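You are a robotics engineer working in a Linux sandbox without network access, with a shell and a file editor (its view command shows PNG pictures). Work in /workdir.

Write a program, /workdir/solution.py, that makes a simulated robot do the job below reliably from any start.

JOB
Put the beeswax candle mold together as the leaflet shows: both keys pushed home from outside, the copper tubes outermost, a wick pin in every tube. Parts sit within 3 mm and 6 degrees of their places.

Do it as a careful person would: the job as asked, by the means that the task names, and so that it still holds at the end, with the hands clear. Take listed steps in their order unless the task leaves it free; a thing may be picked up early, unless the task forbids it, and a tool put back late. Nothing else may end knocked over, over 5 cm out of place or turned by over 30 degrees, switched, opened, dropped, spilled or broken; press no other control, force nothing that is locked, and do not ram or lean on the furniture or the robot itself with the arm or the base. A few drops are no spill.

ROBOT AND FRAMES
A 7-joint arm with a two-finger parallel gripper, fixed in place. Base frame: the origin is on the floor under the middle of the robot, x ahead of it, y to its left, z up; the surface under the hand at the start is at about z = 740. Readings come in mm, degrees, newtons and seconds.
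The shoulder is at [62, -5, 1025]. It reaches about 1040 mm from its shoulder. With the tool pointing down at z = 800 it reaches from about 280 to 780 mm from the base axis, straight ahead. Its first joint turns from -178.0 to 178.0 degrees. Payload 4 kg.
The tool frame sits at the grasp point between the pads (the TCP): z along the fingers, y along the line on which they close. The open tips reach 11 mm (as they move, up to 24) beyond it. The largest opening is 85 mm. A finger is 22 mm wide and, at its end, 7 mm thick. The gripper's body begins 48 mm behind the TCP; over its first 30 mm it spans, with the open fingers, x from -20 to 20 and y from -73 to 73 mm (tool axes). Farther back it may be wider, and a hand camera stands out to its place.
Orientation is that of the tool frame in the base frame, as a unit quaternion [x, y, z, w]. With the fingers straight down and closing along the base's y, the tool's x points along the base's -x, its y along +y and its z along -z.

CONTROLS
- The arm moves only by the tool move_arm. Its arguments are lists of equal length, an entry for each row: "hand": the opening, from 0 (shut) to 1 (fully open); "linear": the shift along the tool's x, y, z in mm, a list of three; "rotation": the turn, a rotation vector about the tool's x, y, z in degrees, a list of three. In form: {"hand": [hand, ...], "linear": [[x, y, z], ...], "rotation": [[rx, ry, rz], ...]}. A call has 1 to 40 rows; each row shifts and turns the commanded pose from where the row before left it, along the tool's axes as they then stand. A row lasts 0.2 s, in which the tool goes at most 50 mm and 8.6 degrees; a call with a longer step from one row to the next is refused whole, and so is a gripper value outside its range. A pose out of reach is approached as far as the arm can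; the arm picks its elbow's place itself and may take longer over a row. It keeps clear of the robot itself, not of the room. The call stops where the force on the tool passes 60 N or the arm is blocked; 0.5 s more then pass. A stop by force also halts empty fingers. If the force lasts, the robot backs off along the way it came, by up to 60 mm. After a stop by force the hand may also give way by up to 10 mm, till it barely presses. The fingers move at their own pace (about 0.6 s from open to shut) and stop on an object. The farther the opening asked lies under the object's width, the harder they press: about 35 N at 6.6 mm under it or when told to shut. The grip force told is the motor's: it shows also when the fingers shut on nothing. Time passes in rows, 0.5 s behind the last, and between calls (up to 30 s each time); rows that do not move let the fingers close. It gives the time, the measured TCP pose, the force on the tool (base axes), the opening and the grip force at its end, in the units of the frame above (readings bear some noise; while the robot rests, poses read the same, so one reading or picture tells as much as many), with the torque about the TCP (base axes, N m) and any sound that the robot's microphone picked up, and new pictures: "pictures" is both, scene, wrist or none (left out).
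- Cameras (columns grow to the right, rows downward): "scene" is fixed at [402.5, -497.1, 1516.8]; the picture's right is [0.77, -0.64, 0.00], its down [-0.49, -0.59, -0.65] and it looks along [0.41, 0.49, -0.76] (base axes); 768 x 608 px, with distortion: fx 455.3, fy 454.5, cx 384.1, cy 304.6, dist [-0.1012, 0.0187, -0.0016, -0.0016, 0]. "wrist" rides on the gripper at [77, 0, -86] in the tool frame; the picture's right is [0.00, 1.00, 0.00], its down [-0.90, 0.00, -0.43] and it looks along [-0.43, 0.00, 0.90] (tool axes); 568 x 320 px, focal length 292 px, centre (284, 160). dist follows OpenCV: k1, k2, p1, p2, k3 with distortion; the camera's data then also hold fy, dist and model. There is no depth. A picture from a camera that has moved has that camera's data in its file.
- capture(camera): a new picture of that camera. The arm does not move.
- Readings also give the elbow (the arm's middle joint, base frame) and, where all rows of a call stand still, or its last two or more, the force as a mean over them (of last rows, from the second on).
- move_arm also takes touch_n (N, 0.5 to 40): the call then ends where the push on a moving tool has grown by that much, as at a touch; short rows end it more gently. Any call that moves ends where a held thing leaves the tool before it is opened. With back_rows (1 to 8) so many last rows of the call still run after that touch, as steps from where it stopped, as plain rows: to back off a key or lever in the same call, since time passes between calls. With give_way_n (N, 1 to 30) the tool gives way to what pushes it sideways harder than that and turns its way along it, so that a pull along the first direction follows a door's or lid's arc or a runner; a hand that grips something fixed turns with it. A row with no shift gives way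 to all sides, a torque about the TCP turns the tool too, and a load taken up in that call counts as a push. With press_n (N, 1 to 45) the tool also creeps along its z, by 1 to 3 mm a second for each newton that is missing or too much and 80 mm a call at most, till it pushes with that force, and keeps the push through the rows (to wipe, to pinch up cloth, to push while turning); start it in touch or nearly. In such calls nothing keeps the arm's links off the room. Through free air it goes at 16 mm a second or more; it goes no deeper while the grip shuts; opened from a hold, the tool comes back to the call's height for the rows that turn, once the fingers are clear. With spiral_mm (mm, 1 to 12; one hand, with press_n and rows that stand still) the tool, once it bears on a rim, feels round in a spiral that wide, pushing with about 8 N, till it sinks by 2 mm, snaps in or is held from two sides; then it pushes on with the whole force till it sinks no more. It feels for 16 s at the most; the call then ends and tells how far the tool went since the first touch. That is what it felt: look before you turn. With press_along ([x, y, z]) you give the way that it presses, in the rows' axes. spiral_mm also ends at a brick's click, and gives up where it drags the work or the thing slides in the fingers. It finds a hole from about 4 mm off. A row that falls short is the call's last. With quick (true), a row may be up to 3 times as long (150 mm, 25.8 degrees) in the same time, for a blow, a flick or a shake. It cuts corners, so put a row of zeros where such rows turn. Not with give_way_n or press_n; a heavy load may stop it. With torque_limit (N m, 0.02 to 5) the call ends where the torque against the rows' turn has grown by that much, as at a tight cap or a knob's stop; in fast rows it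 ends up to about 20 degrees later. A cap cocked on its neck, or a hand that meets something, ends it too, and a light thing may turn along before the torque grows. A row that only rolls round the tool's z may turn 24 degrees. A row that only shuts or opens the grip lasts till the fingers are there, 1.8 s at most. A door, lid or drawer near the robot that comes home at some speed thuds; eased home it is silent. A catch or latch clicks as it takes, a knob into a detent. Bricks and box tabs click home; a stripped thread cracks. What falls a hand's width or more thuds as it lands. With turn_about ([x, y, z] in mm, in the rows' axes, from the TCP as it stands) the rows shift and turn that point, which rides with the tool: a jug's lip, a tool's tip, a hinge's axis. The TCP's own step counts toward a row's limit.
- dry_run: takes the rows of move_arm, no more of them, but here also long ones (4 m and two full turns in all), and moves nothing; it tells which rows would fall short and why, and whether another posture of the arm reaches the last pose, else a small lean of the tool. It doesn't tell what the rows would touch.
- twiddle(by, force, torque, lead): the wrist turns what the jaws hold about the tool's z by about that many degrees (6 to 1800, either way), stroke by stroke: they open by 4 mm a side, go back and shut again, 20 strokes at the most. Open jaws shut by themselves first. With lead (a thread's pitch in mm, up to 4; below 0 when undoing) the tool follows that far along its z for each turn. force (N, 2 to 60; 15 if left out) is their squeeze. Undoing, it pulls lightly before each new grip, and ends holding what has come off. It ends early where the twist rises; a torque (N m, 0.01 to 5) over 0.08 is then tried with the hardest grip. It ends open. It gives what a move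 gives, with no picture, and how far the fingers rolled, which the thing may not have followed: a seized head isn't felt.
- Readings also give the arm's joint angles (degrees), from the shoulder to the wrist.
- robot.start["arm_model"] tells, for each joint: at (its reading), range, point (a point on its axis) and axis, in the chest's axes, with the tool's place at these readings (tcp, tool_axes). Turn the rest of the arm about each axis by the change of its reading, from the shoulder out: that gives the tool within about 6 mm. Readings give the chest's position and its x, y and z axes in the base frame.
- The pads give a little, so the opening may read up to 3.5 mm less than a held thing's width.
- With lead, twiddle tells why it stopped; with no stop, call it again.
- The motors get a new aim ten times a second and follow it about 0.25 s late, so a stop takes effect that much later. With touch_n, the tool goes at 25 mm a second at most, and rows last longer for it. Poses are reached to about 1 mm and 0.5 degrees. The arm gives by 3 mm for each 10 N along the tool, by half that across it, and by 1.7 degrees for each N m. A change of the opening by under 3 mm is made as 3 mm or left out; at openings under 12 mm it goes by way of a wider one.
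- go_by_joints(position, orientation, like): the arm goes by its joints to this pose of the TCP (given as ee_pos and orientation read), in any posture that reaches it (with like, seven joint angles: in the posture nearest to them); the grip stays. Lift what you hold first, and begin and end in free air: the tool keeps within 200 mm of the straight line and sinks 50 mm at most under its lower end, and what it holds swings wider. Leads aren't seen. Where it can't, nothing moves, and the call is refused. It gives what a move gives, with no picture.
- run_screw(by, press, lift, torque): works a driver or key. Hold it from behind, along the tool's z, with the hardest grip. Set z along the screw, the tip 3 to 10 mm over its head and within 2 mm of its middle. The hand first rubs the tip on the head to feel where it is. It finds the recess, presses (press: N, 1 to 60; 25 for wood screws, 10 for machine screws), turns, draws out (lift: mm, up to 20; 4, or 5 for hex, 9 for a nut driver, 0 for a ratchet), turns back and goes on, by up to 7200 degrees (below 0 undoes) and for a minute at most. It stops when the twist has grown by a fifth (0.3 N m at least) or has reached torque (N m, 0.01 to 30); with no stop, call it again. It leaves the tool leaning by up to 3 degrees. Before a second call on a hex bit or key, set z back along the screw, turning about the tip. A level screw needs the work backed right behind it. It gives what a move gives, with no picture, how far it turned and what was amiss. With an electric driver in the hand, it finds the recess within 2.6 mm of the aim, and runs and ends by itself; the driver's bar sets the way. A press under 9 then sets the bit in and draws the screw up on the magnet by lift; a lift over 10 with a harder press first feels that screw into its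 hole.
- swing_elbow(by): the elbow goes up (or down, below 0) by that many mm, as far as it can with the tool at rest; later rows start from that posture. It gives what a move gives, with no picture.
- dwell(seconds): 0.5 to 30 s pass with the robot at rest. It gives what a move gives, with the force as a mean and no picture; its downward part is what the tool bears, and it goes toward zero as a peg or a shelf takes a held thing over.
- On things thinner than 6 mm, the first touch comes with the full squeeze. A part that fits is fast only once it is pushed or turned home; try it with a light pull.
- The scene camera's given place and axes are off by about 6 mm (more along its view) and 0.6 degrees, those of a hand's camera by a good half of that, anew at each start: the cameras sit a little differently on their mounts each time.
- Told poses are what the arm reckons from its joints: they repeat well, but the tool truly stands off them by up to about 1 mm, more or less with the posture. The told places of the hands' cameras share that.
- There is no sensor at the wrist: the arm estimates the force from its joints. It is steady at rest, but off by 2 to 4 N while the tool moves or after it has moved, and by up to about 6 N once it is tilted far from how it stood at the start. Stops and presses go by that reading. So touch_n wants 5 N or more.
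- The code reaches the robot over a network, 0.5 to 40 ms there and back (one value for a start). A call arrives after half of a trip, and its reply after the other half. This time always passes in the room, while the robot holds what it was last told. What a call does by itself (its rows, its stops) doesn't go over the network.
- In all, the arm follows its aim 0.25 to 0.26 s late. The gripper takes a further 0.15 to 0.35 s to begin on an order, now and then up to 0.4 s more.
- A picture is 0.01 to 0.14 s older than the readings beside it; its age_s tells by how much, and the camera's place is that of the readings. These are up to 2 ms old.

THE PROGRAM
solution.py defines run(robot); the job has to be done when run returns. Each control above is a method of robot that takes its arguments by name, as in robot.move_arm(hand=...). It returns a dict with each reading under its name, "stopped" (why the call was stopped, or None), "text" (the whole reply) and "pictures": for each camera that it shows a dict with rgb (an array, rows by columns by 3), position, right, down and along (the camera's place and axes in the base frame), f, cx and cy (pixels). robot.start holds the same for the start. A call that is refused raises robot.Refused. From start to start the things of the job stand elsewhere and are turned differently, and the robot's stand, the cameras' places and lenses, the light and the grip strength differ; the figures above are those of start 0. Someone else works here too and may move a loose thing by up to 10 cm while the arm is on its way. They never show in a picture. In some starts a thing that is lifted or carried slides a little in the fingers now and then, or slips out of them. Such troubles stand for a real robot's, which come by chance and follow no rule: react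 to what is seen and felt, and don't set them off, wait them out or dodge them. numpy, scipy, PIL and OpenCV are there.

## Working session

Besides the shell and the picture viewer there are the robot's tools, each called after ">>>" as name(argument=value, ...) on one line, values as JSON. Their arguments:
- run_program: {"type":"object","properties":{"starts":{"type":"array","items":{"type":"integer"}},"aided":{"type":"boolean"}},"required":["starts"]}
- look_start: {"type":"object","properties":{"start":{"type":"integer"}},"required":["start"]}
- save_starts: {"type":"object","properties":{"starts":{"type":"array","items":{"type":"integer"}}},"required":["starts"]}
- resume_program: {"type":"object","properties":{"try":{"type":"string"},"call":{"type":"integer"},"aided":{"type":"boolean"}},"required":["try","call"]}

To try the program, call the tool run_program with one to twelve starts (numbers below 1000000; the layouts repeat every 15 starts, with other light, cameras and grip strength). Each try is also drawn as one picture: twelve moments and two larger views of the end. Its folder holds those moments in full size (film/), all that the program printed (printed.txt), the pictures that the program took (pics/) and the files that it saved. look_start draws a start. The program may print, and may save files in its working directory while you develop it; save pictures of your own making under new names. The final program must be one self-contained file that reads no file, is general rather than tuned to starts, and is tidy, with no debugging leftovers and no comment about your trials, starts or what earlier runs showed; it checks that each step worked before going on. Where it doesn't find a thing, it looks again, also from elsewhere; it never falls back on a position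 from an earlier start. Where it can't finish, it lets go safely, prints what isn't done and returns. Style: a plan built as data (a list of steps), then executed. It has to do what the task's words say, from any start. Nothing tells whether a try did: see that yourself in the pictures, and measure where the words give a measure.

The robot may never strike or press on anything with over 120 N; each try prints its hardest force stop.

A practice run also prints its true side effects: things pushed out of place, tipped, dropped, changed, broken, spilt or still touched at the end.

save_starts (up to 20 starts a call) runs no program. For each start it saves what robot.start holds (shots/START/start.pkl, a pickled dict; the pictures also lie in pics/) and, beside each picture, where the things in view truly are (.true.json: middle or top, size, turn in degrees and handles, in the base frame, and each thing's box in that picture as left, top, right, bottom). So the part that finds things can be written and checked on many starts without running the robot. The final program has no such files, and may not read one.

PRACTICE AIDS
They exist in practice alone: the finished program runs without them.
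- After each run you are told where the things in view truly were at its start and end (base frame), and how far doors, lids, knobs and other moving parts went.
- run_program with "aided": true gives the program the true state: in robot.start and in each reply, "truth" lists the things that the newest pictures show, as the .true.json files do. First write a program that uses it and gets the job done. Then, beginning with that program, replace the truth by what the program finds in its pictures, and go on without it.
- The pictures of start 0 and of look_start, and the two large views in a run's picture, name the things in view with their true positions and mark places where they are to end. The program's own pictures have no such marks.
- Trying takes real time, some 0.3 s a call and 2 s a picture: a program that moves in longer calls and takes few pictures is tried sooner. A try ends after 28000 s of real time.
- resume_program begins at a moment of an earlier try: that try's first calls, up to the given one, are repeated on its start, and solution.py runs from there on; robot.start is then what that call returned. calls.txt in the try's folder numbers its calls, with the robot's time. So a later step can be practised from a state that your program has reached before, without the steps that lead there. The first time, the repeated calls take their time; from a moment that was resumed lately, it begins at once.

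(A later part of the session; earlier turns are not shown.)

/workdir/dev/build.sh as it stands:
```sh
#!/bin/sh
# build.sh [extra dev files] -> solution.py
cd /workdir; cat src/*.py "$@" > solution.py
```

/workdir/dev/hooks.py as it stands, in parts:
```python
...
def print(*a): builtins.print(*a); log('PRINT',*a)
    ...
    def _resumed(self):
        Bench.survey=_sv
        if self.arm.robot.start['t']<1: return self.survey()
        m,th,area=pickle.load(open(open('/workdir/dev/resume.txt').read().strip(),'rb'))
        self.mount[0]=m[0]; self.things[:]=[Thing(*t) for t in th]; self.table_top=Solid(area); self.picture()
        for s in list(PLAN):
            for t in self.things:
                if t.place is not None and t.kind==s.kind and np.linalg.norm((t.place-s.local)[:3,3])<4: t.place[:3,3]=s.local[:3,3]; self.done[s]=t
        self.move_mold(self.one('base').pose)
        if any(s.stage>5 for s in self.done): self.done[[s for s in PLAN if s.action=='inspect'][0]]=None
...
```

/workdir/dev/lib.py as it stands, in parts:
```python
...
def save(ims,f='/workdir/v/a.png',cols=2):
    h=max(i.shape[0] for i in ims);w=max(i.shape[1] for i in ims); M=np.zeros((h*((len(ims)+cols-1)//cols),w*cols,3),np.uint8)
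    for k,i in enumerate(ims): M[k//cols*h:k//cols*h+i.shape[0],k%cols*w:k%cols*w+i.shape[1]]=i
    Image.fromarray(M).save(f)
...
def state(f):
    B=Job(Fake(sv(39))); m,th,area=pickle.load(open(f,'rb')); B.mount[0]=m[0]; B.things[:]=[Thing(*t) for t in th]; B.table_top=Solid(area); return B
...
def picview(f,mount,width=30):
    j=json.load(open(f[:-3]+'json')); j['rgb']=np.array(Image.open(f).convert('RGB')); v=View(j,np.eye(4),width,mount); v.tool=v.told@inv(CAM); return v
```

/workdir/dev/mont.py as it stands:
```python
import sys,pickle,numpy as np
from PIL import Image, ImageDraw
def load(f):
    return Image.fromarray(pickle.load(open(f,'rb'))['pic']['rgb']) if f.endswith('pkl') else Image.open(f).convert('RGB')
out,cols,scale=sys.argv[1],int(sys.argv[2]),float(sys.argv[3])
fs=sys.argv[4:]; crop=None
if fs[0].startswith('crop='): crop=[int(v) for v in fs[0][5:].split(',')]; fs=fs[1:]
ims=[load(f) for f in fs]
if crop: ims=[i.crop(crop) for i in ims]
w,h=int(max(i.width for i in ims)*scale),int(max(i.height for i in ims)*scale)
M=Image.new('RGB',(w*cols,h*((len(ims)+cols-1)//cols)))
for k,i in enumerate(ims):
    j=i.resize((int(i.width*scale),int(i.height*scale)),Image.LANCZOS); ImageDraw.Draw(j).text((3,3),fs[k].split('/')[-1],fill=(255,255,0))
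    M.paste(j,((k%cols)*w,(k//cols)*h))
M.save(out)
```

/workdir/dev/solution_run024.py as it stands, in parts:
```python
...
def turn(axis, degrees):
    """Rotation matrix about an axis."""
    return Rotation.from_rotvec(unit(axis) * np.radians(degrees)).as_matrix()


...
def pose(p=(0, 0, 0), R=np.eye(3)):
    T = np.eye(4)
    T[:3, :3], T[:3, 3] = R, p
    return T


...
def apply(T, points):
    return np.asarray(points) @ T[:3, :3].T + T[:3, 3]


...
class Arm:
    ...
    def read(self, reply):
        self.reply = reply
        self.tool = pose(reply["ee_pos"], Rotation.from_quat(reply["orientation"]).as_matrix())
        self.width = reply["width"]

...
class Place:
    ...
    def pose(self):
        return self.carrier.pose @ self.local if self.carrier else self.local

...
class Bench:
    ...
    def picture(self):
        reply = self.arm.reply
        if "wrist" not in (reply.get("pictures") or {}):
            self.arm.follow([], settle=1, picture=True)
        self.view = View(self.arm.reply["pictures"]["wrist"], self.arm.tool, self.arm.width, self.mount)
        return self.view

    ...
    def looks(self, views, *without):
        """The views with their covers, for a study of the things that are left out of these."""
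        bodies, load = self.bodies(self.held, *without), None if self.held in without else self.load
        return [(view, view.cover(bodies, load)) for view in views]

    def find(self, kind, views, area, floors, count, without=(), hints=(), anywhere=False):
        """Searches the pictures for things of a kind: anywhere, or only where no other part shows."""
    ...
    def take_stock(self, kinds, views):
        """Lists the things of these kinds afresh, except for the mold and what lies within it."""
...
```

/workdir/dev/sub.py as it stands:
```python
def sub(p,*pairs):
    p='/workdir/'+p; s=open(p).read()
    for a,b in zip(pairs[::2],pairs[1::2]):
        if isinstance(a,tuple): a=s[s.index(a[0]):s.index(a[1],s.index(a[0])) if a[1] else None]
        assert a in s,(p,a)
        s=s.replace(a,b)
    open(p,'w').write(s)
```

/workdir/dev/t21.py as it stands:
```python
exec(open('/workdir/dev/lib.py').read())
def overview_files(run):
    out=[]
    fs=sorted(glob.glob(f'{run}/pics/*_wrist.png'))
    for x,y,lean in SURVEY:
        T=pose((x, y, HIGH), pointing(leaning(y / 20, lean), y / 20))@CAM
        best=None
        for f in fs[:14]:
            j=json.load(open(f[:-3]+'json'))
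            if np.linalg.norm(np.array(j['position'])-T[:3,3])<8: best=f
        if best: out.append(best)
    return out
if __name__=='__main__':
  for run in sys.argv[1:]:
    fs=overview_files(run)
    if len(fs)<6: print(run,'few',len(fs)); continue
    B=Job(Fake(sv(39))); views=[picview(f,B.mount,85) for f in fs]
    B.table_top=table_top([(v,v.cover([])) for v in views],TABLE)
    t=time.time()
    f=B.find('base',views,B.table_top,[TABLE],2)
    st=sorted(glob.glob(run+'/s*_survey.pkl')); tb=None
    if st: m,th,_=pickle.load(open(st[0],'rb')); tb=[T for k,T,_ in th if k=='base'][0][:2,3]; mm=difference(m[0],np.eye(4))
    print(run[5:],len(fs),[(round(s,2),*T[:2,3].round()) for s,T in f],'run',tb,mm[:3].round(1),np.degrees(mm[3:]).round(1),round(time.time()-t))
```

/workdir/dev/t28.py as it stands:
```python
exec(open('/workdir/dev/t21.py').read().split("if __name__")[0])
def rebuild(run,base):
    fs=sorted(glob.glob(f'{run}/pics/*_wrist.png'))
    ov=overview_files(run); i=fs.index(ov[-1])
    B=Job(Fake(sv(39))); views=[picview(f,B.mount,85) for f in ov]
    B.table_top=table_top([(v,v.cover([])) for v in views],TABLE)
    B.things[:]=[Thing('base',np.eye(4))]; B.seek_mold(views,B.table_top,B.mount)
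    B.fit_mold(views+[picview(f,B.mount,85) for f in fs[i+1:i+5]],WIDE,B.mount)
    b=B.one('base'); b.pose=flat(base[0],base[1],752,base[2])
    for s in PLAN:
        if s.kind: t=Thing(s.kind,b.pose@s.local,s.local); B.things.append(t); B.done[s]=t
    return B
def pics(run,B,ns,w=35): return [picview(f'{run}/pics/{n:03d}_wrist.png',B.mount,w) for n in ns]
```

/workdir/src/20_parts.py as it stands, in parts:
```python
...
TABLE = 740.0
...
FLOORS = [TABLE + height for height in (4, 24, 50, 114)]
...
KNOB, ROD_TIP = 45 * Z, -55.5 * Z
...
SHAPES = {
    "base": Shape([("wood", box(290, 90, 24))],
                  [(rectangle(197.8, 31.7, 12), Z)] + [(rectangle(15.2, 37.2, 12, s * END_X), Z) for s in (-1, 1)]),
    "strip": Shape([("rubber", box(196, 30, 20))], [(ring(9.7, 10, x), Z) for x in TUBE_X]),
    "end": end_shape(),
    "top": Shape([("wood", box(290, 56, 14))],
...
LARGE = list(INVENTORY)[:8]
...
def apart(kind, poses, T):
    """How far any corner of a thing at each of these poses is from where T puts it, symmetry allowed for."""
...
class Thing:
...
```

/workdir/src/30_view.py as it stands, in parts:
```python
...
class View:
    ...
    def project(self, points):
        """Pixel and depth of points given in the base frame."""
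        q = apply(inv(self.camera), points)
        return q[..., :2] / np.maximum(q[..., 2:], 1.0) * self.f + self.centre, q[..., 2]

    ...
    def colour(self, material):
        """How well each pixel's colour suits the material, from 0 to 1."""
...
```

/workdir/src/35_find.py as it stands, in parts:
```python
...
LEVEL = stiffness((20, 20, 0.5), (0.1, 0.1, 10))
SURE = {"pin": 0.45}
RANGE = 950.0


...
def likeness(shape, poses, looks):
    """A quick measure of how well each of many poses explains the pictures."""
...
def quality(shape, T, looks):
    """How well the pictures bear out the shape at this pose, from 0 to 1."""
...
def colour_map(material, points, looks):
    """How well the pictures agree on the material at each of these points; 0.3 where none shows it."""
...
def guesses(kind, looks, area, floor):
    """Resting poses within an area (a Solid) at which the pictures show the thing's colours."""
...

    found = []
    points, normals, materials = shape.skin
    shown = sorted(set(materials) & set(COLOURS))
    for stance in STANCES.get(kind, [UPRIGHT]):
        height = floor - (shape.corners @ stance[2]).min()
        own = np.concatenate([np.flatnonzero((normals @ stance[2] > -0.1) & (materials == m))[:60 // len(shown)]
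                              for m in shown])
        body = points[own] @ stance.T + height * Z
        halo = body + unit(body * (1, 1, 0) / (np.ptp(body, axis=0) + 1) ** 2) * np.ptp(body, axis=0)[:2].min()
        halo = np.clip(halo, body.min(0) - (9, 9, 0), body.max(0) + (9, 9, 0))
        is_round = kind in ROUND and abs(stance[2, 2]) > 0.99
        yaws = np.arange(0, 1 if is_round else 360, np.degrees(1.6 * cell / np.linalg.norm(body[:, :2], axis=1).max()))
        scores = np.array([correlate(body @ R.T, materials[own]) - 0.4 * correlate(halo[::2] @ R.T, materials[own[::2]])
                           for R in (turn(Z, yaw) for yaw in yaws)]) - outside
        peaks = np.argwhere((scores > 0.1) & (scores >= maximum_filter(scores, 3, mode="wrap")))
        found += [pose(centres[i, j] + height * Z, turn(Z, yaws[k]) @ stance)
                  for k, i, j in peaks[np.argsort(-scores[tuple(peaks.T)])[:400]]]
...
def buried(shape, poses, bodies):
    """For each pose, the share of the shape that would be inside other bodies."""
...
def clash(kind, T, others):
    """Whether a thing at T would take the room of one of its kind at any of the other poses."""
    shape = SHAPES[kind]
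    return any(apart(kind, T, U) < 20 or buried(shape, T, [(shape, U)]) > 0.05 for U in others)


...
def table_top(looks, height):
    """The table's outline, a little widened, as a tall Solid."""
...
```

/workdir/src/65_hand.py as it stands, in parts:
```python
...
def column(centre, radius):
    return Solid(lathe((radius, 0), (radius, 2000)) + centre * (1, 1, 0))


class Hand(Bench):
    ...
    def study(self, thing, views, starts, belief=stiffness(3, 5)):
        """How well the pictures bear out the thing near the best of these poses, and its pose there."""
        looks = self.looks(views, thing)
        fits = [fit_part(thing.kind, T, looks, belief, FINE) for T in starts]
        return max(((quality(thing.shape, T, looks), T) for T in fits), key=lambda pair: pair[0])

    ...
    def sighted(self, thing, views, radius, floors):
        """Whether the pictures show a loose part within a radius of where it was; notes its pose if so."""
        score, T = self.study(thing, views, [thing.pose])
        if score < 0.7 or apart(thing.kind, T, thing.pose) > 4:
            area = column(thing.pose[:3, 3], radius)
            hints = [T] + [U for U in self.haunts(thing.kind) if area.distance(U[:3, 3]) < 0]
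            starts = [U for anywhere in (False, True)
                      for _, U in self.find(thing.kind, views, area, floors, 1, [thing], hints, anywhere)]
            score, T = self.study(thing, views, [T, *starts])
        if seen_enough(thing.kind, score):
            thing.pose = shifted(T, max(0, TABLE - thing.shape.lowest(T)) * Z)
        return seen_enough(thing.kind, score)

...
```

```bash
cd /workdir; sed -i 's/(scores > 0.1) \&/(scores > 0.2) \&/' src/35_find.py; cat > dev/t41.py <<'E'
exec(open('/workdir/dev/t28.py').read())
run='runs/025_start1005'
B=state('dev/s1005.pkl'); B.things[:]=[t for t in B.things if t.kind=='base' or t.place is not None]
fs=sorted(glob.glob(f'{run}/pics/*_wrist.png'))
V=[picview(f,B.mount,35) for f in fs[-21:]]
B.take_stock(LARGE,V)
print([(t.kind,t.pose[:3,3].round()) for t in B.things if t.place is None])
B.things.append(Thing('pin',pose((628,102,760)),None,True))
pickle.dump((B.mount,[(t.kind,t.pose,t.place,t.astray) for t in B.things],B.table_top.corners),open('dev/s1005b.pkl','wb'))
E
python dev/t41.py; echo /workdir/dev/s1005b.pkl > dev/resume.txt; python - <<'E'
s=open('/workdir/dev/hooks.py').read()
s=s.replace("self.picture()\n        for s in list","self.calibrated=True; self.picture()\n        for s in list")
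open('/workdir/dev/hooks.py','w').write(s)
E
sh dev/build.sh dev/hooks.py; python -c "import solution"
```

```text
[('base', array([589., 136., 752.])), ('leaflet', array([924., 113., 741.])), ('pan', array([884., 515., 741.])), ('rack', array([ 612., -192.,  740.])), ('tray', array([585., 435., 739.]))]
```

>>> resume_program(try="runs/025_start1005", call=384)

```text
start 1005: the program ran to its end; ended at 1682 s after 104 calls; force stops 0; side effects: none; picture: runs/026_start1005/film.png
truly, at the start (base frame, mm): mold base middle [589.0, 135.0, 752.0], turned -40.0 degrees; sealing strip middle [625.0, 427.0, 758.0], turned 0.0 degrees; mold end middle [580.0, 363.0, 816.0], turned -90.0 degrees; locking key middle [599.0, 303.0, 750.0], turned -122.0 degrees; mold end middle [680.0, 363.0, 816.0], turned -90.0 degrees; locking key middle [496.0, 417.0, 758.0], turned -77.0 degrees; mold top middle [571.0, 545.0, 759.0], turned -164.0 degrees; copper tube middle [506.0, -198.0, 802.0], turned -87.0 degrees; wick pin middle [648.0, -121.0, 803.0], turned -87.0 degrees; pewter tube middle [472.0, -28.0, 751.0], turned 114.0 degrees; wick pin middle [652.0, -191.0, 803.0], turned -87.0 degrees; pewter tube middle [510.0, -268.0, 802.0], turned -87.0 degrees; wick pin middle [656.0, -261.0, 803.0], turned -87.0 degrees; pewter tube middle [571.0, -194.0, 802.0], turned -87.0 degrees; wick pin middle [712.0, -117.0, 803.0], turned -87.0 degrees; pewter tube middle [575.0, -264.0, 802.0], turned -87.0 degrees
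truly, at the end (base frame, mm): mold base middle [589.0, 135.0, 752.0], turned -40.0 degrees; mold end middle [499.0, 211.0, 814.0], turned -40.0 degrees; locking key middle [684.0, 56.0, 863.0], turned -40.0 degrees; mold end middle [679.0, 59.0, 814.0], turned -40.0 degrees; locking key middle [495.0, 214.0, 863.0], turned 141.0 degrees; mold top middle [590.0, 135.0, 846.0], turned 140.0 degrees; copper tube middle [528.0, 187.0, 813.0], turned -65.0 degrees; wick pin middle [528.0, 186.0, 834.0], turned -130.0 degrees; pewter tube middle [626.0, 103.0, 813.0], turned 173.0 degrees; wick pin middle [554.0, 166.0, 834.0], turned -130.0 degrees; pewter tube middle [553.0, 166.0, 813.0], turned -77.0 degrees; wick pin middle [578.0, 145.0, 834.0], turned -133.0 degrees; pewter tube middle [578.0, 145.0, 813.0], turned -76.0 degrees; wick pin middle [601.0, 124.0, 834.0], turned -131.0 degrees; pewter tube middle [602.0, 125.0, 813.0], turned -81.0 degrees; wick pin middle [489.0, 86.0, 795.0], turned -8.0 degrees
wick pin 6: the pin is not where it was
wick pin 6: no pin is in sight
wick pin 6: no pin is in sight
wick pin 6: no pin is in sight
wick pin 6: no pin is in sight
Not done: wick pin 6, last check
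```

```bash
cd /workdir; head -30 runs/026_start1005/log.txt; ls runs/026_start1005/pics | grep png | head -12;  python dev/mont.py v/b.png 3 0.8 $(ls runs/026_start1005/pics/*wrist.png | head -9)
```

```text
[  0 1211 1408   1] ===== wick pin 6
[  4 1235 1444  16]   study pin 0.03 [1.2 0.9 0.2] [-0.  0.  0.]
[  4 1235 1448  21]   study pin 0.33 [-34.6 150.1 133.5] [-19.9  -4.8   9.7]
[  6 1245 1458  21]   study pin 0.01 [ 0.1 -0.5  0.4] [-1.2  0.3  0.4]
[  6 1245 1458  21]   study pin 0.01 [ 0.5 -0.8  0.7] [-1.3  1.7  2.1]
[  6 1245 1458  21] PRINT wick pin 6: the pin is not where it was
[ 18 1270 1497  34]   mold 0.77 [-0.  -0.4  0. ] [ 0.  0. -0.]
[ 18 1270 1498  35]   mold 0.77 [0.1 0.2 0. ] [ 0.   0.  -0.1]
[ 18 1270 1499  36]   mold 0.56 [5.4 0.3 0. ] [ 0.  0. -0.]
[ 18 1270 1500  37]   mold 0.67 [0.2 0.2 0. ] [ 0.   0.  -0.1]
[ 22 1300 1530  39]   mold 0.78 [ 0.1 -0.1  0. ] [0. 0. 0.]
[ 32 1342 1594  63] survey [ 0.2  1.9 -9.3] [-0.4 -0.1 -0.1] {'pin': 5}
[ 32 1342 1594  63] PRINT wick pin 6: no pin is in sight
[ 32 1342 1594  63] ===== last check
[ 32 1342 1594  63] ===== wick pin 6
[ 42 1382 1644  75]   mold 0.78 [-0.   0.2  0. ] [ 0.  0. -0.]
[ 42 1382 1645  77]   mold 0.78 [-0.1  0.1  0. ] [ 0.   0.  -0.1]
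[ 42 1382 1646  78]   mold 0.58 [-3.4  0.2  0. ] [ 0.  0. -0.]
[ 46 1411 1672  79]   mold 0.81 [ 0.1 -0.2  0. ] [0. 0. 0.]
[ 55 1451 1733 104] survey [ 0.2  1.9 -9.3] [-0.4 -0.1 -0.1] {'pin': 5}
[ 55 1451 1733 104] PRINT wick pin 6: no pin is in sight
[ 55 1451 1733 104] ===== last check
[ 55 1451 1733 104] ===== wick pin 6
[ 65 1491 1784 116]   mold 0.85 [-0.1 -0.   0. ] [0. 0. 0.]
[ 65 1491 1785 117]   mold 0.85 [0.2 0.2 0. ] [ 0.   0.  -0.1]
[ 65 1491 1786 118]   mold 0.57 [-2.4  0.1  0. ] [ 0.   0.  -0.1]
[ 65 1491 1787 119]   mold 0.53 [-1.9  0.4  0. ] [ 0.   0.  -0.1]
[ 69 1521 1815 120]   mold 0.83 [-0. -0.  0.] [0. 0. 0.]
[ 79 1558 1874 144] survey [ 0.2  1.9 -9.3] [-0.4 -0.1 -0.1] {'pin': 5}
[ 79 1558 1874 144] PRINT wick pin 6: no pin is in sight
435_wrist.png
437_wrist.png
438_wrist.png
439_wrist.png
440_wrist.png
441_wrist.png
443_wrist.png
446_wrist.png
447_wrist.png
448_wrist.png
449_wrist.png
450_wrist.png
```

View /workdir/v/b.png

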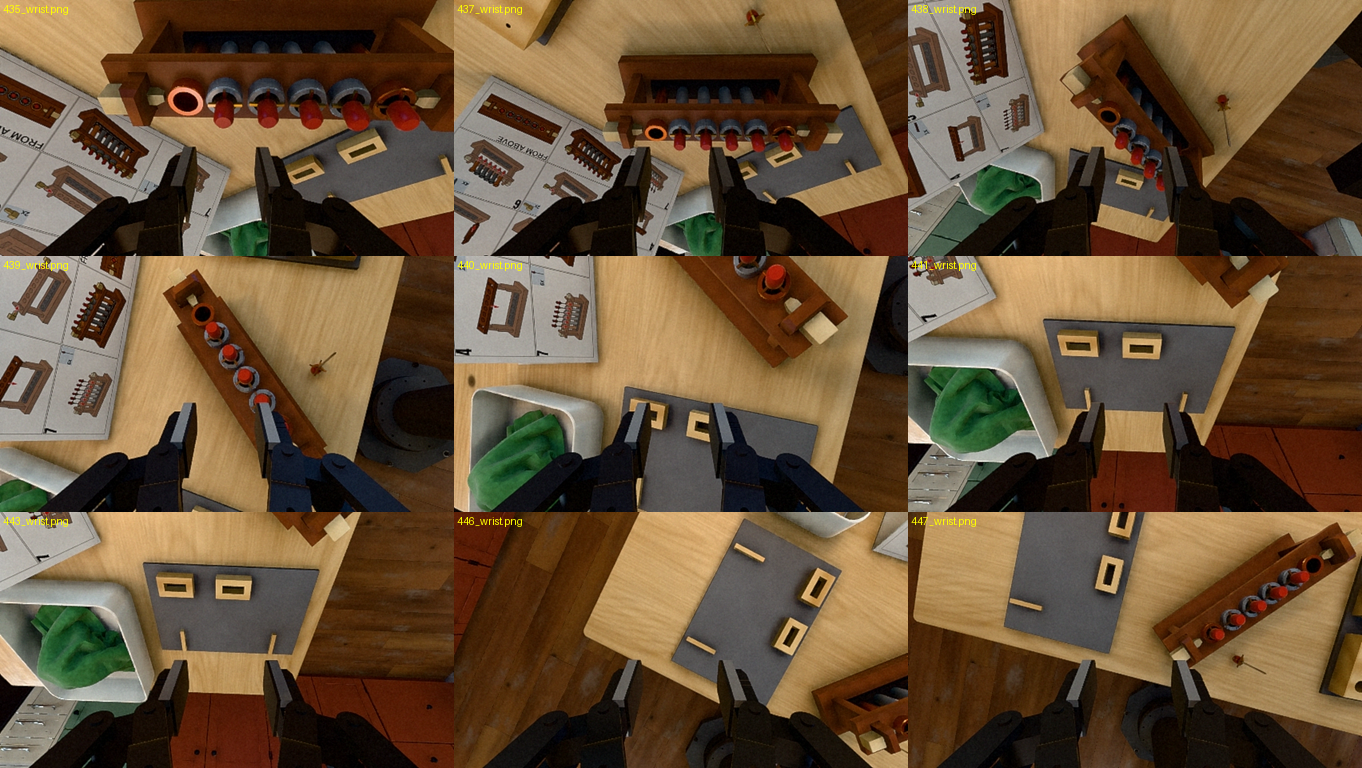

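```bash
cd /workdir; cat > dev/t42.py <<'E'
exec(open('/workdir/dev/t28.py').read())
B=state('dev/s1005b.pkl'); pin=B.things.pop(); T0=pose((489,86,795.5),turn(Z,-8)@turn(Y,180))
fs=sorted(glob.glob(f'runs/025_start1005/pics/*_wrist.png'))
sets={'resume':pics('runs/026_start1005',B,[437,438,439],35),'first':pics('runs/025_start1005',B,[413,414,415],30),'survey':[picview(f,B.mount,35) for f in fs[-21:]]}
ims=[]
for name,V in sets.items():
    L=B.looks(V); sh=SHAPES['pin']
    print(name,'q',quality(sh,T0,L),B.study(pin,V,[T0])[0],'like',likeness(sh,T0[None],L))
    p,n,m=sh.skin; own=np.flatnonzero((n@T0[2,:3]>-0.1)&(m=='red'))[:60]
    print(' red',colour_map('red',apply(T0,p[own])[None],L).mean(),len(own))
    for v in V:
        u=v.project(apply(T0,KNOB)[None])[0][0]
        if 20<u[0]<548 and 20<u[1]<300 and name!='survey':
            ims.append(np.vstack([cv2.resize(cv2.getRectSubPix(i,(50,50),(float(u[0]),float(u[1]))),None,fx=5,fy=5,interpolation=cv2.INTER_NEAREST) for i in (v.rgb,np.uint8(np.dstack([v.colour('red')*255]*3)))]))
save(ims,cols=6)
E
python dev/t42.py; grep -n "def colour" -B3 -A22 src/30_view.py; sed -n 1,50p src/30_view.py
```

```text
resume q 0.40464244640641606 0.4056215456977248 like [0.3]
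 red 0.20115122 60
first q 0.3495122329244145 0.4041607813192385 like [0.3]
 red 0.17771524 60
survey q 0.3436281389951921 0.3652251591379378 like [0.31]
 red 0.1836442 60
59-            table = np.median(like, axis=0) if len(like) > 500 else table
60-        return tones - table
61-
62:    def colour(self, material):
63-        """How well each pixel's colour suits the material, from 0 to 1."""
64-        if material not in self.maps:
65-            low, high = np.float32(COLOURS[material]).T
66-            inside = np.minimum(self.tones - low, high - self.tones) / np.float32([0.04, 0.1, 0.2])
67-            self.maps[material] = np.clip(inside.min(-1) + 0.5, 0, 1)
68-            if material == "cream":
69-                paleness, table = self.tones[..., 2] - 3 * self.tones[..., 0], self.colour("table")
70-                around = cv2.blur(paleness * table, (121, 121)) / (cv2.blur(table, (121, 121)) + 0.1)
71-                self.maps[material] *= np.clip((paleness - around) / 0.18, 0.4, 1)
72-        return self.maps[material]
73-
74-    @cached_property
75-    def strokes(self):
76-        """For each of eight directions, how near each pixel is to an edge that runs that way, from 0 to 255."""
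77-        dy, dx = np.gradient(self.lab, axis=(0, 1))
78-        across = [np.linalg.norm(dy * np.float32(np.cos(a)) - dx * np.float32(np.sin(a)), axis=2)
79-                  for a in np.arange(8) * np.pi / 8]
80-        lines = [np.clip((across[k] - across[k - 4] - 0.6) / 2, 0, 1) for k in range(8)]
81-        return np.uint8(255 * np.minimum([2.2 * cv2.GaussianBlur(line, (0, 0), 3) for line in lines], 1))
82-
83-    def patch(self, solid, T):
84-        """The window of the picture that a convex body covers, and its depth there."""


# ---------------------------------------------------------------- pictures

def way(vectors, count):
    """Sorts lines in a picture by their direction into so many classes."""
    return np.rint(np.arctan2(vectors[:, 1], vectors[:, 0]) * count / np.pi).astype(int) % count


def ridge_height(left, middle, right):
    """How much a colour stands out as a line between the colours on its two sides."""
    return np.linalg.norm(middle - (left + right) / 2, axis=-1) - np.linalg.norm(left - right, axis=-1) / 2


class View:
    """A picture of the hand camera. `mount` is a one-item list with the camera's true place on its told one."""

    def __init__(self, picture, tool, width, mount):
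        self.rgb, self.f = picture["rgb"], picture["f"]
        self.centre = np.array([picture["cx"], picture["cy"]]) - 0.5
        if "dist" in picture:
            lens = np.array([[self.f, 0, self.centre[0]], [0, picture["fy"], self.centre[1]], Z])
            self.rgb = cv2.undistort(self.rgb, lens, np.array(picture["dist"]), None, lens * (1, self.f / lens[1, 1], 1))
        axes = np.column_stack([picture[k] for k in ("right", "down", "along")])
        self.told = pose(picture["position"], Rotation.from_matrix(axes).as_matrix())
        self.size = np.array(self.rgb.shape[1::-1])
        self.tool, self.width, self.mount = tool, width, mount
        self.patches, self.maps = {}, {}

    @property
    def camera(self):
        return self.told @ self.mount[0]

    def project(self, points):
        """Pixel and depth of points given in the base frame."""
        q = apply(inv(self.camera), points)
        return q[..., :2] / np.maximum(q[..., 2:], 1.0) * self.f + self.centre, q[..., 2]

    def may_show(self, centres, radius):
        pixels, depth = self.project(centres)
        slack = 0.7 * radius * self.f / np.maximum(depth, 1)[..., None]
        return (depth > 20) & (np.abs(pixels - self.centre) < self.size / 2 + slack).all(-1)

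    def rays(self, pixels):
        return np.insert((pixels - self.centre) / self.f, 2, 1.0, axis=-1) @ self.camera[:3, :3].T

    @cached_property
    def lab(self):
        lab = cv2.cvtColor(self.rgb.astype(np.float32) / 255, cv2.COLOR_RGB2Lab)
        return cv2.GaussianBlur(lab * np.float32([1, 0.7, 0.7]), (0, 0), 0.6)
```

View /workdir/v/a.png

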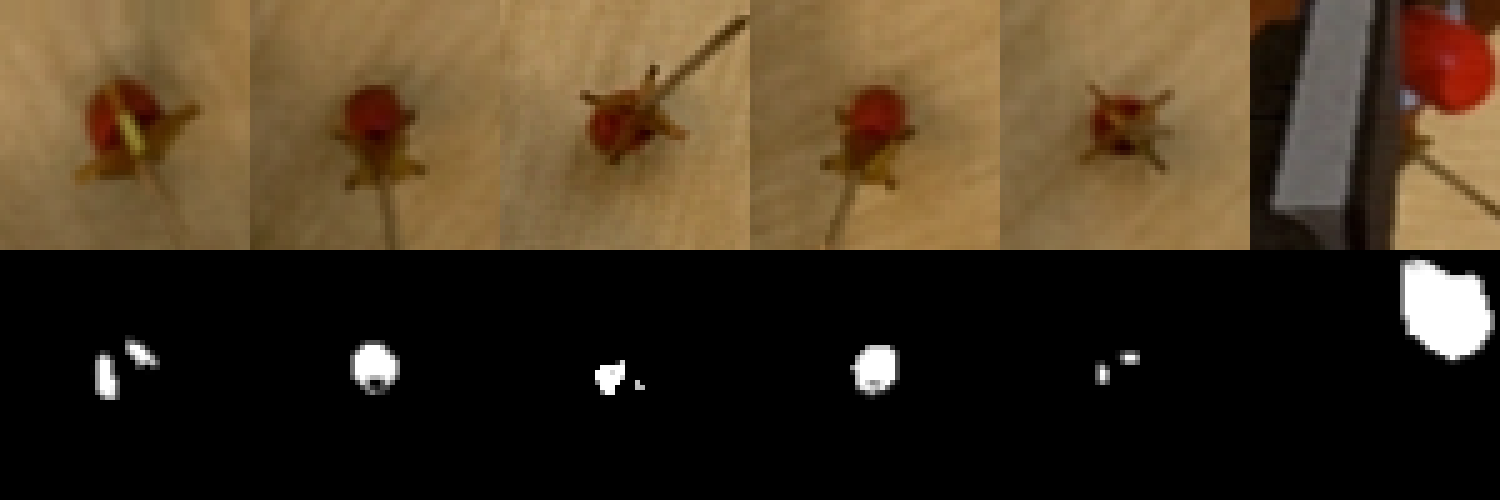

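```bash
cd /workdir; python - <<'E'
exec(open('dev/sub.py').read())
sub('src/35_find.py',
'''        body = points[own] @ stance.T + height * Z
''','''        body = (points - CORE.get(kind, 0) * normals)[own] @ stance.T + height * Z
''',
'''SURE = {"pin": 0.45}
''','''SURE = {"pin": 0.45}
CORE = {"pin": 4.0}  # how far under its skin a small thing's colour is looked for, since it blurs at the edges
''')
E
cat > dev/t43.py <<'E'
exec(open('/workdir/dev/t28.py').read())
B=state('dev/s1005b.pkl'); pin=B.things.pop(); T0=pose((489,86,795.5),turn(Z,-8)@turn(Y,180))
fs=sorted(glob.glob(f'runs/025_start1005/pics/*_wrist.png'))
sets={'resume':pics('runs/026_start1005',B,[437,438,439],35),'first':pics('runs/025_start1005',B,[413,414,415],30),'survey':[picview(f,B.mount,35) for f in fs[-21:]]}
for core in (0,3,5):
  CORE['pin']=core
  for name,V in sets.items():
    L=B.looks(V); area=B.table_top if name=='survey' else column(np.array([628,102,0.]),170)
    G=guesses('pin',L,area,TABLE+4); near=[T[:3,3] for T in G if apart('pin',T,T0)<25]
    if name=='survey': r=[(round(q,2),T[:3,3],T[:3,2]) for q,T in B.find('pin',V,area,[TABLE+4],1)]
    else:
        pin.pose=pose((628,102,760)); B.things.append(pin); r=(B.sighted(pin,V,170,FLOORS),pin.pose[:3,3],pin.pose[:3,2],B.study(pin,V,[pin.pose])[0]); B.things.pop()
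    print(core,name,len(G),near,r,flush=True)
E
python dev/t43.py; grep -n "slipped" runs/0*/printed.txt | grep pin
```

```text
0 resume 455 [] (True, array([543.63, 169.21, 879.74]), array([ 0.82, -0.57,  0.09]), 0.3831235284876214)
0 first 435 [array([496.5,  82.5, 799.5])] (True, array([489.9 ,  86.08, 795.66]), array([-0.03,  0.01, -1.  ]), 0.4064613727861921)
0 survey 796 [] []
3 resume 469 [array([489.5,  82.5, 799.5])] (True, array([489.22,  86.15, 795.55]), array([-0.01, -0.  , -1.  ]), 0.4059891393092567)
3 first 467 [array([493. ,  82.5, 799.5])] (True, array([489.89,  86.07, 795.66]), array([-0.03,  0.01, -1.  ]), 0.4069615908091187)
3 survey 756 [array([493. ,  89. , 799.5])] [(0.38, array([489.22,  86.61, 793.26]), array([-0.01, -0.01, -1.  ]))]
5 resume 515 [array([493. ,  79. , 799.5]), array([486. ,  82.5, 799.5])] (True, array([585.11, 134.95, 840.22]), array([-0.16,  0.23,  0.96]), 0.4256980543916451)
5 first 531 [array([493. ,  82.5, 799.5]), array([493. ,  89.5, 799.5])] (True, array([489.89,  86.07, 795.66]), array([-0.03,  0.01, -1.  ]), 0.4069615908091187)
5 survey 956 [array([493. ,  85.5, 799.5])] [(0.37, array([489.26,  86.6 , 793.61]), array([-0.01, -0.01, -1.  ]))]
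runs/016_start47/printed.txt:10:wick pin 4: the pin slipped out of the fingers
runs/016_start59/printed.txt:11:wick pin 5: the pin slipped out of the fingers
runs/017_start51/printed.txt:2:wick pin 6: the pin slipped out of the fingers
runs/020_start75/printed.txt:2:wick pin 2: the pin slipped out of the fingers
runs/020_start77/printed.txt:5:wick pin 2: the pin slipped out of the fingers
runs/020_start79/printed.txt:7:wick pin 2: the pin slipped out of the fingers
runs/020_start85/printed.txt:1:wick pin 2: the pin slipped out of the fingers
runs/025_start1005/printed.txt:5:the pin slipped out of the fingers
```

```bash
cd /workdir; sed -i 's/CORE = {"pin": 4.0}/CORE = {"pin": 3.0}/' src/35_find.py; python - <<'E'
exec(open('dev/sub.py').read())
sub('src/65_hand.py',
'''            score, T = self.study(thing, views, [T, *starts])
''','''            twins = [other.pose for other in self.things if other.kind == thing.kind and other is not thing]
            fits = [self.study(thing, views, [U]) for U in (T, *starts)]
            score, T = max(((q * (not clash(thing.kind, U, twins)), U) for q, U in fits), key=lambda pair: pair[0])
''')
E
python dev/t43.py; grep -l FLOORS dev/t*.py; for r in 016_start47 016_start59 017_start51 020_start75 020_start77 020_start79 020_start85; do echo $r; grep -A8 "pin slipped" runs/$r/log.txt | cut -c1-150; done
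```

```text
0 resume 455 [] (True, array([543.63, 169.21, 879.74]), array([ 0.82, -0.57,  0.09]), 0.3831235284876214)
0 first 435 [array([496.5,  82.5, 799.5])] (True, array([489.9 ,  86.08, 795.66]), array([-0.03,  0.01, -1.  ]), 0.4064613727861921)
0 survey 796 [] []
3 resume 469 [array([489.5,  82.5, 799.5])] (True, array([489.22,  86.15, 795.55]), array([-0.01, -0.  , -1.  ]), 0.4059891393092567)
3 first 467 [array([493. ,  82.5, 799.5])] (True, array([489.89,  86.07, 795.66]), array([-0.03,  0.01, -1.  ]), 0.4069615908091187)
3 survey 756 [array([493. ,  89. , 799.5])] [(0.38, array([489.22,  86.61, 793.26]), array([-0.01, -0.01, -1.  ]))]
5 resume 515 [array([493. ,  79. , 799.5]), array([486. ,  82.5, 799.5])] (True, array([585.11, 134.95, 840.22]), array([-0.16,  0.23,  0.96]), 0.4256980543916451)
5 first 531 [array([493. ,  82.5, 799.5]), array([493. ,  89.5, 799.5])] (True, array([489.89,  86.07, 795.66]), array([-0.03,  0.01, -1.  ]), 0.4069615908091187)
5 survey 956 [array([493. ,  85.5, 799.5])] [(0.37, array([489.26,  86.6 , 793.61]), array([-0.01, -0.01, -1.  ]))]
dev/t39.py
dev/t43.py
016_start47
[414  1163 1823] PRINT wick pin 4: the pin slipped out of the fingers
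[419  1174 1842]   study pin 0.02 [1.9 0.7 2.4] [-1.4  0.1  0.1]
[419  1174 1844]   study pin 0.52 [-1.8 -2.2 45.3] [2.4 1.1 7.9]
[421  1182 1858]   study pin 0.58 [-0.1  0.4 -0. ] [ 0.8 -0.5 -0.7]
[421  1182 1858]   study pin 0.61 [-0.1  0.6  0.3] [ 1.2 -0.6 -0.5]
[421  1182 1858] locate pin [ 641.1 -136.   805.5] up [  1.  -6. 100.] moved 45.7 q 0.61
[421  1182 1858] pick pin cost 0.3 at (0, 0, 45) w14.8 tilt 4 open 35 room 43 to base [617.9 177.4 834.5]
[423  1186 1867]   study pin 0.45 [-0.  -0.1 -0. ] [-0.4  0.2 -0. ]
[426  1192 1876]   hold [15, 14, 16, 10, 16] [-3.4  0.2  2.8] [-0.2 -3.6 -0. ] w 14.7
016_start59
[444  1323 2270] PRINT wick pin 5: the pin slipped out of the fingers
[449  1336 2291]   study pin 0.03 [0.5 0.5 3.6] [ 0.1 -0.3  0.4]
[449  1336 2294]   study pin 0.58 [-14.1  28.1 103.6] [70.4 33.6  1.1]
[451  1343 2303]   study pin 0.56 [-0.5 -0.5 -1.1] [-0.4 -0.2 -0.3]
[451  1343 2303]   study pin 0.56 [-0.5 -0.6 -1.3] [-0.6 -0.1 -0.4]
[451  1343 2303] locate pin [507.4 174.4 862.3] up [ 43. -88.  22.] moved 168.9 q 0.56
[451  1343 2304] pick pin cost 6.8 at (0, 0, 45) w14.8 tilt 62 open 22 room 13 to base [519.4 147.2 834.5]
[453  1350 2312]   study pin 0.51 [ 0.8 -0.  -0. ] [0.1 0.1 0.4]
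[456  1356 2325]   hold [49, 48, 43, 48, 33] [-0.5  0.6  0. ] [-0.5 -0.3  0.1] w 14.8
017_start51
[307  884 1472 121] PRINT wick pin 6: the pin slipped out of the fingers
[312  896 1486 122]   study pin 0.04 [ 3.   0.7 -0.7] [0. 0. 0.]
[312  896 1488 124]   study pin 0.46 [ 1.3  0.4 44. ] [-0.  0.  3.]
[314  904 1496 124]   study pin 0.57 [ 0.  -0.4  0.5] [-0.   0.   0.1]
[314  904 1497 125]   study pin 0.57 [-0.  -0.4  0.7] [-0.   0.   0.5]
[314  904 1497 125] locate pin [ 663.4 -302.3  804.7] up [  0.   0. 100.] moved 44.7 q 0.57
[314  904 1497 125] pick pin cost 0.1 at (0, 0, 45) w14.8 tilt 0 open 35 room 32 to base [624.3  82.9 834.5]
[316  910 1503 125]   study pin 0.36 [ 0.3  0.4 -0. ] [ 0.  -0.   0.1]
[319  916 1512 125]   hold [14] [-0.  -0.6 -0. ] [ 0.5 -0.   0. ] w 15.1
020_start75
[242  735  959 116] PRINT wick pin 2: the pin slipped out of the fingers
[247  747  970 117]   study pin 0.01 [-0.9  1.4  3.5] [-0.  -0.   0.1]
[247  747  973 119]   study pin 0.51 [  3.1 135.8  76.4] [ 10.5  13.9 -22.9]
[249  755  979 120]   study pin 0.43 [-0.1 -2.1 -2.3] [-1.7  0.4  0.1]
[249  755  980 121]   study pin 0.43 [-0.4 -1.9 -2.9] [-1.3  1.1 -1.4]
[249  755  980 121] locate pin [643.4  88.1 833.5] up [ 21. -21.  96.] moved 164.2 q 0.43
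[249  755  994 134] pick pin cost 1.3 at (0, 0, 48) w14.8 tilt 7 open 35 room 33 to base [628.2 100.9 834.5]
[251  773 1007 135]   study pin 0.21 [0.  0.1 0. ] [-0.1  0.1  0. ]
[254  780 1017 135]   hold [23] [ 0. -0. -0.] [0. 0. 0.] w 14.8
020_start77
[328 1044 1399 239] PRINT wick pin 2: the pin slipped out of the fingers
[333 1056 1409 240]   study pin 0.02 [-0.  -0.7 -1.6] [-0.  0. -0.]
[333 1056 1412 242]   study pin 0.68 [-8.4 56.7 -5.3] [-32.1 116.2  97.2]
[335 1065 1420 242]   study pin 0.6 [ 0.1  0.2 -0.5] [-1.  -5.1  0.9]
[335 1065 1421 243]   study pin 0.63 [ 0.1  0.3 -0.4] [-1.  -9.8  1.7]
[335 1065 1421 243] locate pin [575.1  22.9 754.3] up [  7.  98. -16.] moved 131.9 q 0.63
[335 1065 1446 259] SHOVE pin [575.1  22.9 754.3] [-44.9   3.1   0. ] [ 0.2  0.2 -1. ]
[342 1108 1485 259]   study pin 0.01 [0.2 1.  0.9] [-1.7  0.5 -2.1]
[342 1108 1486 260]   study pin 0.63 [11.6 10.8 -3.3] [  6.9  -3.8 -56.1]
020_start79
[428 1452 1978 451] PRINT wick pin 2: the pin slipped out of the fingers
[433 1464 1989 452]   study pin 0.0 [ 0.6 -1.   1.1] [ 0.  0. -0.]
[433 1464 1992 455]   study pin 0.4 [142.9  53.1  -3.8] [ 85.3  45.8 -22.6]
[435 1475 2001 456]   study pin 0.16 [ 0.6 -0.4 -0.5] [ 1.  -0.7 -1.7]
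[435 1475 2001 456]   study pin 0.16 [ 1.  -0.5 -0.9] [ 0.8 -1.4 -2.4]
[435 1475 2001 456] PRINT wick pin 2: the pin is not where it was
[439 1483 2009 457]   study pin 0.59 [ 0.2 -0.5 -1. ] [-0.  -0.  -0.4]
[439 1483 2010 458]   study pin 0.59 [ 0.2 -0.6 -1.1] [-0.  -0.  -0.8]
[439 1483 2010 458] locate pin [ 527.  -145.1  803.5] up [  0.  -0. 100.] moved 1.3 q 0.59
020_start85
[248  795 1051 164] PRINT wick pin 2: the pin slipped out of the fingers
[253  808 1063 165]   study pin 0.02 [-0.  -0.5  1.2] [-0.  0. -0.]
[253  808 1065 167]   study pin 0.61 [166.   12.3   9.2] [139.6  -6.8 -88.9]
[255  821 1076 168]   study pin 0.51 [-0.6  0.9 -0.7] [ 6.6 -1.5  1.5]
[255  821 1077 168]   study pin 0.65 [-0.6  2.8 -2.3] [5.8 0.1 3.9]
[255  821 1077 168] locate pin [ 721.2 -126.1  766.8] up [-89. -19. -42.] moved 232.5 q 0.65
[255  821 1161 250] PRINT wick pin 2: the pin cannot be grasped where it is
[255  821 1161 250] ===== wick pin 3
[257  856 1189 251]   study pin 0.6 [-0.4  0.5 -1. ] [-0. -0.  0.]
```

```bash
cd /workdir; python - <<'E'
exec(open('dev/sub.py').read())
sub('src/35_find.py',
'''    return any(apart(kind, T, U) < 20 or buried(shape, T, [(shape, U)]) > 0.05 for U in others)
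''','''    same_knob = kind == "pin" and any(np.linalg.norm(apply(T, KNOB) - apply(U, KNOB)) < 12 for U in others)
    return same_knob or any(apart(kind, T, U) < 20 or buried(shape, T, [(shape, U)]) > 0.05 for U in others)
''')
E
python dev/t43.py; sh dev/build.sh dev/hooks.py; python -c "import solution"
```

```text
0 resume 455 [] (False, array([628., 102., 760.]), array([0., 0., 1.]), 0.0258290107444782)
0 first 435 [array([496.5,  82.5, 799.5])] (True, array([489.9 ,  86.08, 795.66]), array([-0.03,  0.01, -1.  ]), 0.4064613727861921)
0 survey 796 [] []
3 resume 469 [array([489.5,  82.5, 799.5])] (True, array([489.22,  86.15, 795.55]), array([-0.01, -0.  , -1.  ]), 0.4059891393092567)
3 first 467 [array([493. ,  82.5, 799.5])] (True, array([489.89,  86.07, 795.66]), array([-0.03,  0.01, -1.  ]), 0.4069615908091187)
3 survey 756 [array([493. ,  89. , 799.5])] [(0.38, array([489.22,  86.61, 793.26]), array([-0.01, -0.01, -1.  ]))]
5 resume 515 [array([493. ,  79. , 799.5]), array([486. ,  82.5, 799.5])] (True, array([489.17,  86.1 , 795.54]), array([-0.01, -0.  , -1.  ]), 0.4051846426376562)
5 first 531 [array([493. ,  82.5, 799.5]), array([493. ,  89.5, 799.5])] (True, array([489.89,  86.07, 795.66]), array([-0.03,  0.01, -1.  ]), 0.4069615908091187)
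5 survey 956 [array([493. ,  85.5, 799.5])] [(0.37, array([489.26,  86.6 , 793.61]), array([-0.01, -0.01, -1.  ]))]
```

>>> resume_program(try="runs/025_start1005", call=384)

```text
start 1005: the program ran to its end; ended at 1340 s after 36 calls; force stops 0; side effects: none; picture: runs/027_start1005/film.png
truly, at the start (base frame, mm): mold base middle [589.0, 135.0, 752.0], turned -40.0 degrees; sealing strip middle [625.0, 427.0, 758.0], turned 0.0 degrees; mold end middle [580.0, 363.0, 816.0], turned -90.0 degrees; locking key middle [599.0, 303.0, 750.0], turned -122.0 degrees; mold end middle [680.0, 363.0, 816.0], turned -90.0 degrees; locking key middle [496.0, 417.0, 758.0], turned -77.0 degrees; mold top middle [571.0, 545.0, 759.0], turned -164.0 degrees; copper tube middle [506.0, -198.0, 802.0], turned -87.0 degrees; wick pin middle [648.0, -121.0, 803.0], turned -87.0 degrees; pewter tube middle [472.0, -28.0, 751.0], turned 114.0 degrees; wick pin middle [652.0, -191.0, 803.0], turned -87.0 degrees; pewter tube middle [510.0, -268.0, 802.0], turned -87.0 degrees; wick pin middle [656.0, -261.0, 803.0], turned -87.0 degrees; pewter tube middle [571.0, -194.0, 802.0], turned -87.0 degrees; wick pin middle [712.0, -117.0, 803.0], turned -87.0 degrees; pewter tube middle [575.0, -264.0, 802.0], turned -87.0 degrees
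truly, at the end (base frame, mm): mold base middle [589.0, 135.0, 752.0], turned -40.0 degrees; mold end middle [499.0, 211.0, 814.0], turned -40.0 degrees; locking key middle [684.0, 56.0, 863.0], turned -40.0 degrees; mold end middle [679.0, 59.0, 814.0], turned -40.0 degrees; locking key middle [495.0, 214.0, 863.0], turned 141.0 degrees; mold top middle [590.0, 135.0, 846.0], turned 140.0 degrees; copper tube middle [528.0, 187.0, 813.0], turned -65.0 degrees; wick pin middle [528.0, 186.0, 834.0], turned -130.0 degrees; pewter tube middle [626.0, 103.0, 813.0], turned 173.0 degrees; wick pin middle [554.0, 166.0, 834.0], turned -130.0 degrees; pewter tube middle [553.0, 166.0, 813.0], turned -77.0 degrees; wick pin middle [578.0, 145.0, 834.0], turned -133.0 degrees; pewter tube middle [578.0, 145.0, 813.0], turned -76.0 degrees; wick pin middle [601.0, 124.0, 834.0], turned -131.0 degrees; pewter tube middle [602.0, 125.0, 813.0], turned -81.0 degrees; wick pin middle [651.0, 84.0, 834.0], turned -130.0 degrees
The mold is assembled.
```

```bash
cd /workdir; cat runs/027_start1005/log.txt | cut -c1-160; python dev/mont.py v/b.png 4 0.6 $(ls runs/027_start1005/pics/*wrist.png | tail -24) $(for s in 1006 1008 1009 1011; do ls runs/025_start$s/pics/*wrist.png | tail -3 | head -1; done)
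```

```text
[  0 1211    4   0] ===== wick pin 6
[  4 1232   36  13]   study pin 0.02 [0.5 2.  0.7] [-0.  0. -0.]
[  4 1232   39  15]   study pin 0.04 [1.2 4.1 2.2] [-0.  0. -0.]
[  4 1232   39  15]   study pin 0.4 [-138.9  -16.1   34.1] [ -12.1 -179.2    0.3]
[  4 1232   39  15]   study pin 0.39 [-138.9  -16.1   34.1] [ -12.  -179.2    0.3]
[  6 1246   52  16]   study pin 0.53 [ 0.4  0.9 -0.3] [ 0.2 -0.5  0.9]
[  6 1246   52  16]   study pin 0.53 [ 0.5  0.9 -1.5] [ 0.1 -0.5  1.1]
[  6 1246   52  16]   study pin 0.44 [ 0.5  0.9 -2.2] [ 0.2 -0.6  0.8]
[  6 1246   52  16]   study pin 0.44 [ 0.5  0.9 -2.2] [ 0.2 -0.6  0.8]
[  6 1246   52  16] locate pin [489.6  86.8 795.5] up [   0.   -0. -100.] moved 204.3
[  6 1246   58  22] pick pin cost 10.5 at (0, 0, 2) w3.1 tilt 45 open 23 room 28 to None [520.    0.  754.5]
[  7 1253   64  22]   grip err [ 0.   0.1 -0.1] [0.  0.1 0.1] F [ 0.8  0.8 -0.4]
[  8 1258   69  23]   study pin 0.5 [-0.3 -0.4 -0. ] [-0.3  0.1 -0. ]
[ 11 1263   76  23]   hold [ 2.1 -0.   2.4] [ 0. -0.  0.] w 3.3
[ 11 1263   76  23] put cost 2.3 tilt 37 open 23 early 0 room 16 on None
[ 18 1282  101  23]   study pin 0.67 [-0.6 -0.3  0.5] [-0.6 -0.8  0.2]
[ 18 1282  101  24]   study pin 0.67 [-0.7 -0.3  0.6] [-0.8 -1.   0.2]
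[ 18 1282  101  24]   study pin 0.65 [-1.   0.1  0.6] [-2.4 -2.2  0.1]
[ 18 1282  101  24]   study pin 0.65 [-1.   0.1  0.6] [-2.4 -2.2  0.1]
[ 18 1282  101  24] locate pin [519.3  -0.3 755.7] up [-70.  70. -16.] moved 2.5
[ 18 1282  102  25] pick pin cost 8.8 at (0, 0, 48) w14.8 tilt 39 open 35 room 0 to base [650.5  84.3 834.5]
[ 20 1292  111  25]   study pin 0.61 [ 0.9  0.1 -0. ] [ 0.   0.1 -0.1]
[ 22 1296  114  25]   grip err [ 0.  -0.  -0.3] [-0. -0. -0.] F [ 0.9 -1.1  1. ]
[ 23 1297  117  25]   hold [0.  0.1 0. ] [-0.1 -0.   0.1] w 14.8
[ 23 1297  117  25] put cost 4.6 tilt 60 open 35 early 3.0 room 19 on base
[ 23 1297  117  25] WOUND [69.1, 54.3, 52.6, 130.1, -52.3, 2.1, -27.6]
[ 26 1311  136  25]   mold 0.66 [-0.4 -0.1  0. ] [0.  0.  0.1]
[ 31 1323  154  26]   mold 0.85 [ 0.8 -0.6  0. ] [ 0.   0.  -0.1]
[ 31 1323  154  26]   study pin 0.65 [ 1.1 -0.6 -0.1] [ 0.  0. -0.]
[ 31 1323  154  26] SEATED pin
[ 31 1323  154  26] ===== last check
[ 35 1337  168  27]   mold 0.84 [-0.5  0.5  0. ] [ 0.  0. -0.]
[ 35 1337  168  27]   study key 0.8 [0.7 0.1 0.4] [-0.1 -0.3  0.7]
[ 35 1337  168  27] SEATED key
[ 35 1337  168  27]   study key 0.79 [-0.   0.8  0.3] [0.4 0.  0. ]
[ 35 1337  168  27] SEATED key
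[ 35 1337  168  27]   study pin 0.63 [0.2 0.1 0.1] [ 0.   0.  -0.1]
[ 35 1337  168  27] SEATED pin
[ 35 1337  169  27]   study pin 0.68 [ 1.3 -0.1  1.2] [ 0.   0.  -0.7]
[ 35 1337  169  27] SEATED pin
[ 35 1337  169  27]   study pin 0.69 [ 0.9 -0.4  1.7] [ 0.  -0.  -1.2]
[ 35 1337  169  27] SEATED pin
[ 35 1337  169  27]   study pin 0.71 [-0.1 -0.1  1.7] [-0.  -0.  -0.8]
[ 35 1337  169  27] SEATED pin
[ 35 1337  169  27]   study pin 0.7 [0.7 0.3 0.8] [-0.  -0.   0.1]
[ 35 1337  169  27] SEATED pin
[ 35 1337  169  27]   study pin 0.66 [0.5 0.7 0.5] [-0.  -0.   0.2]
[ 35 1337  169  27] SEATED pin
[ 36 1340  171  27] PRINT The mold is assembled.
```

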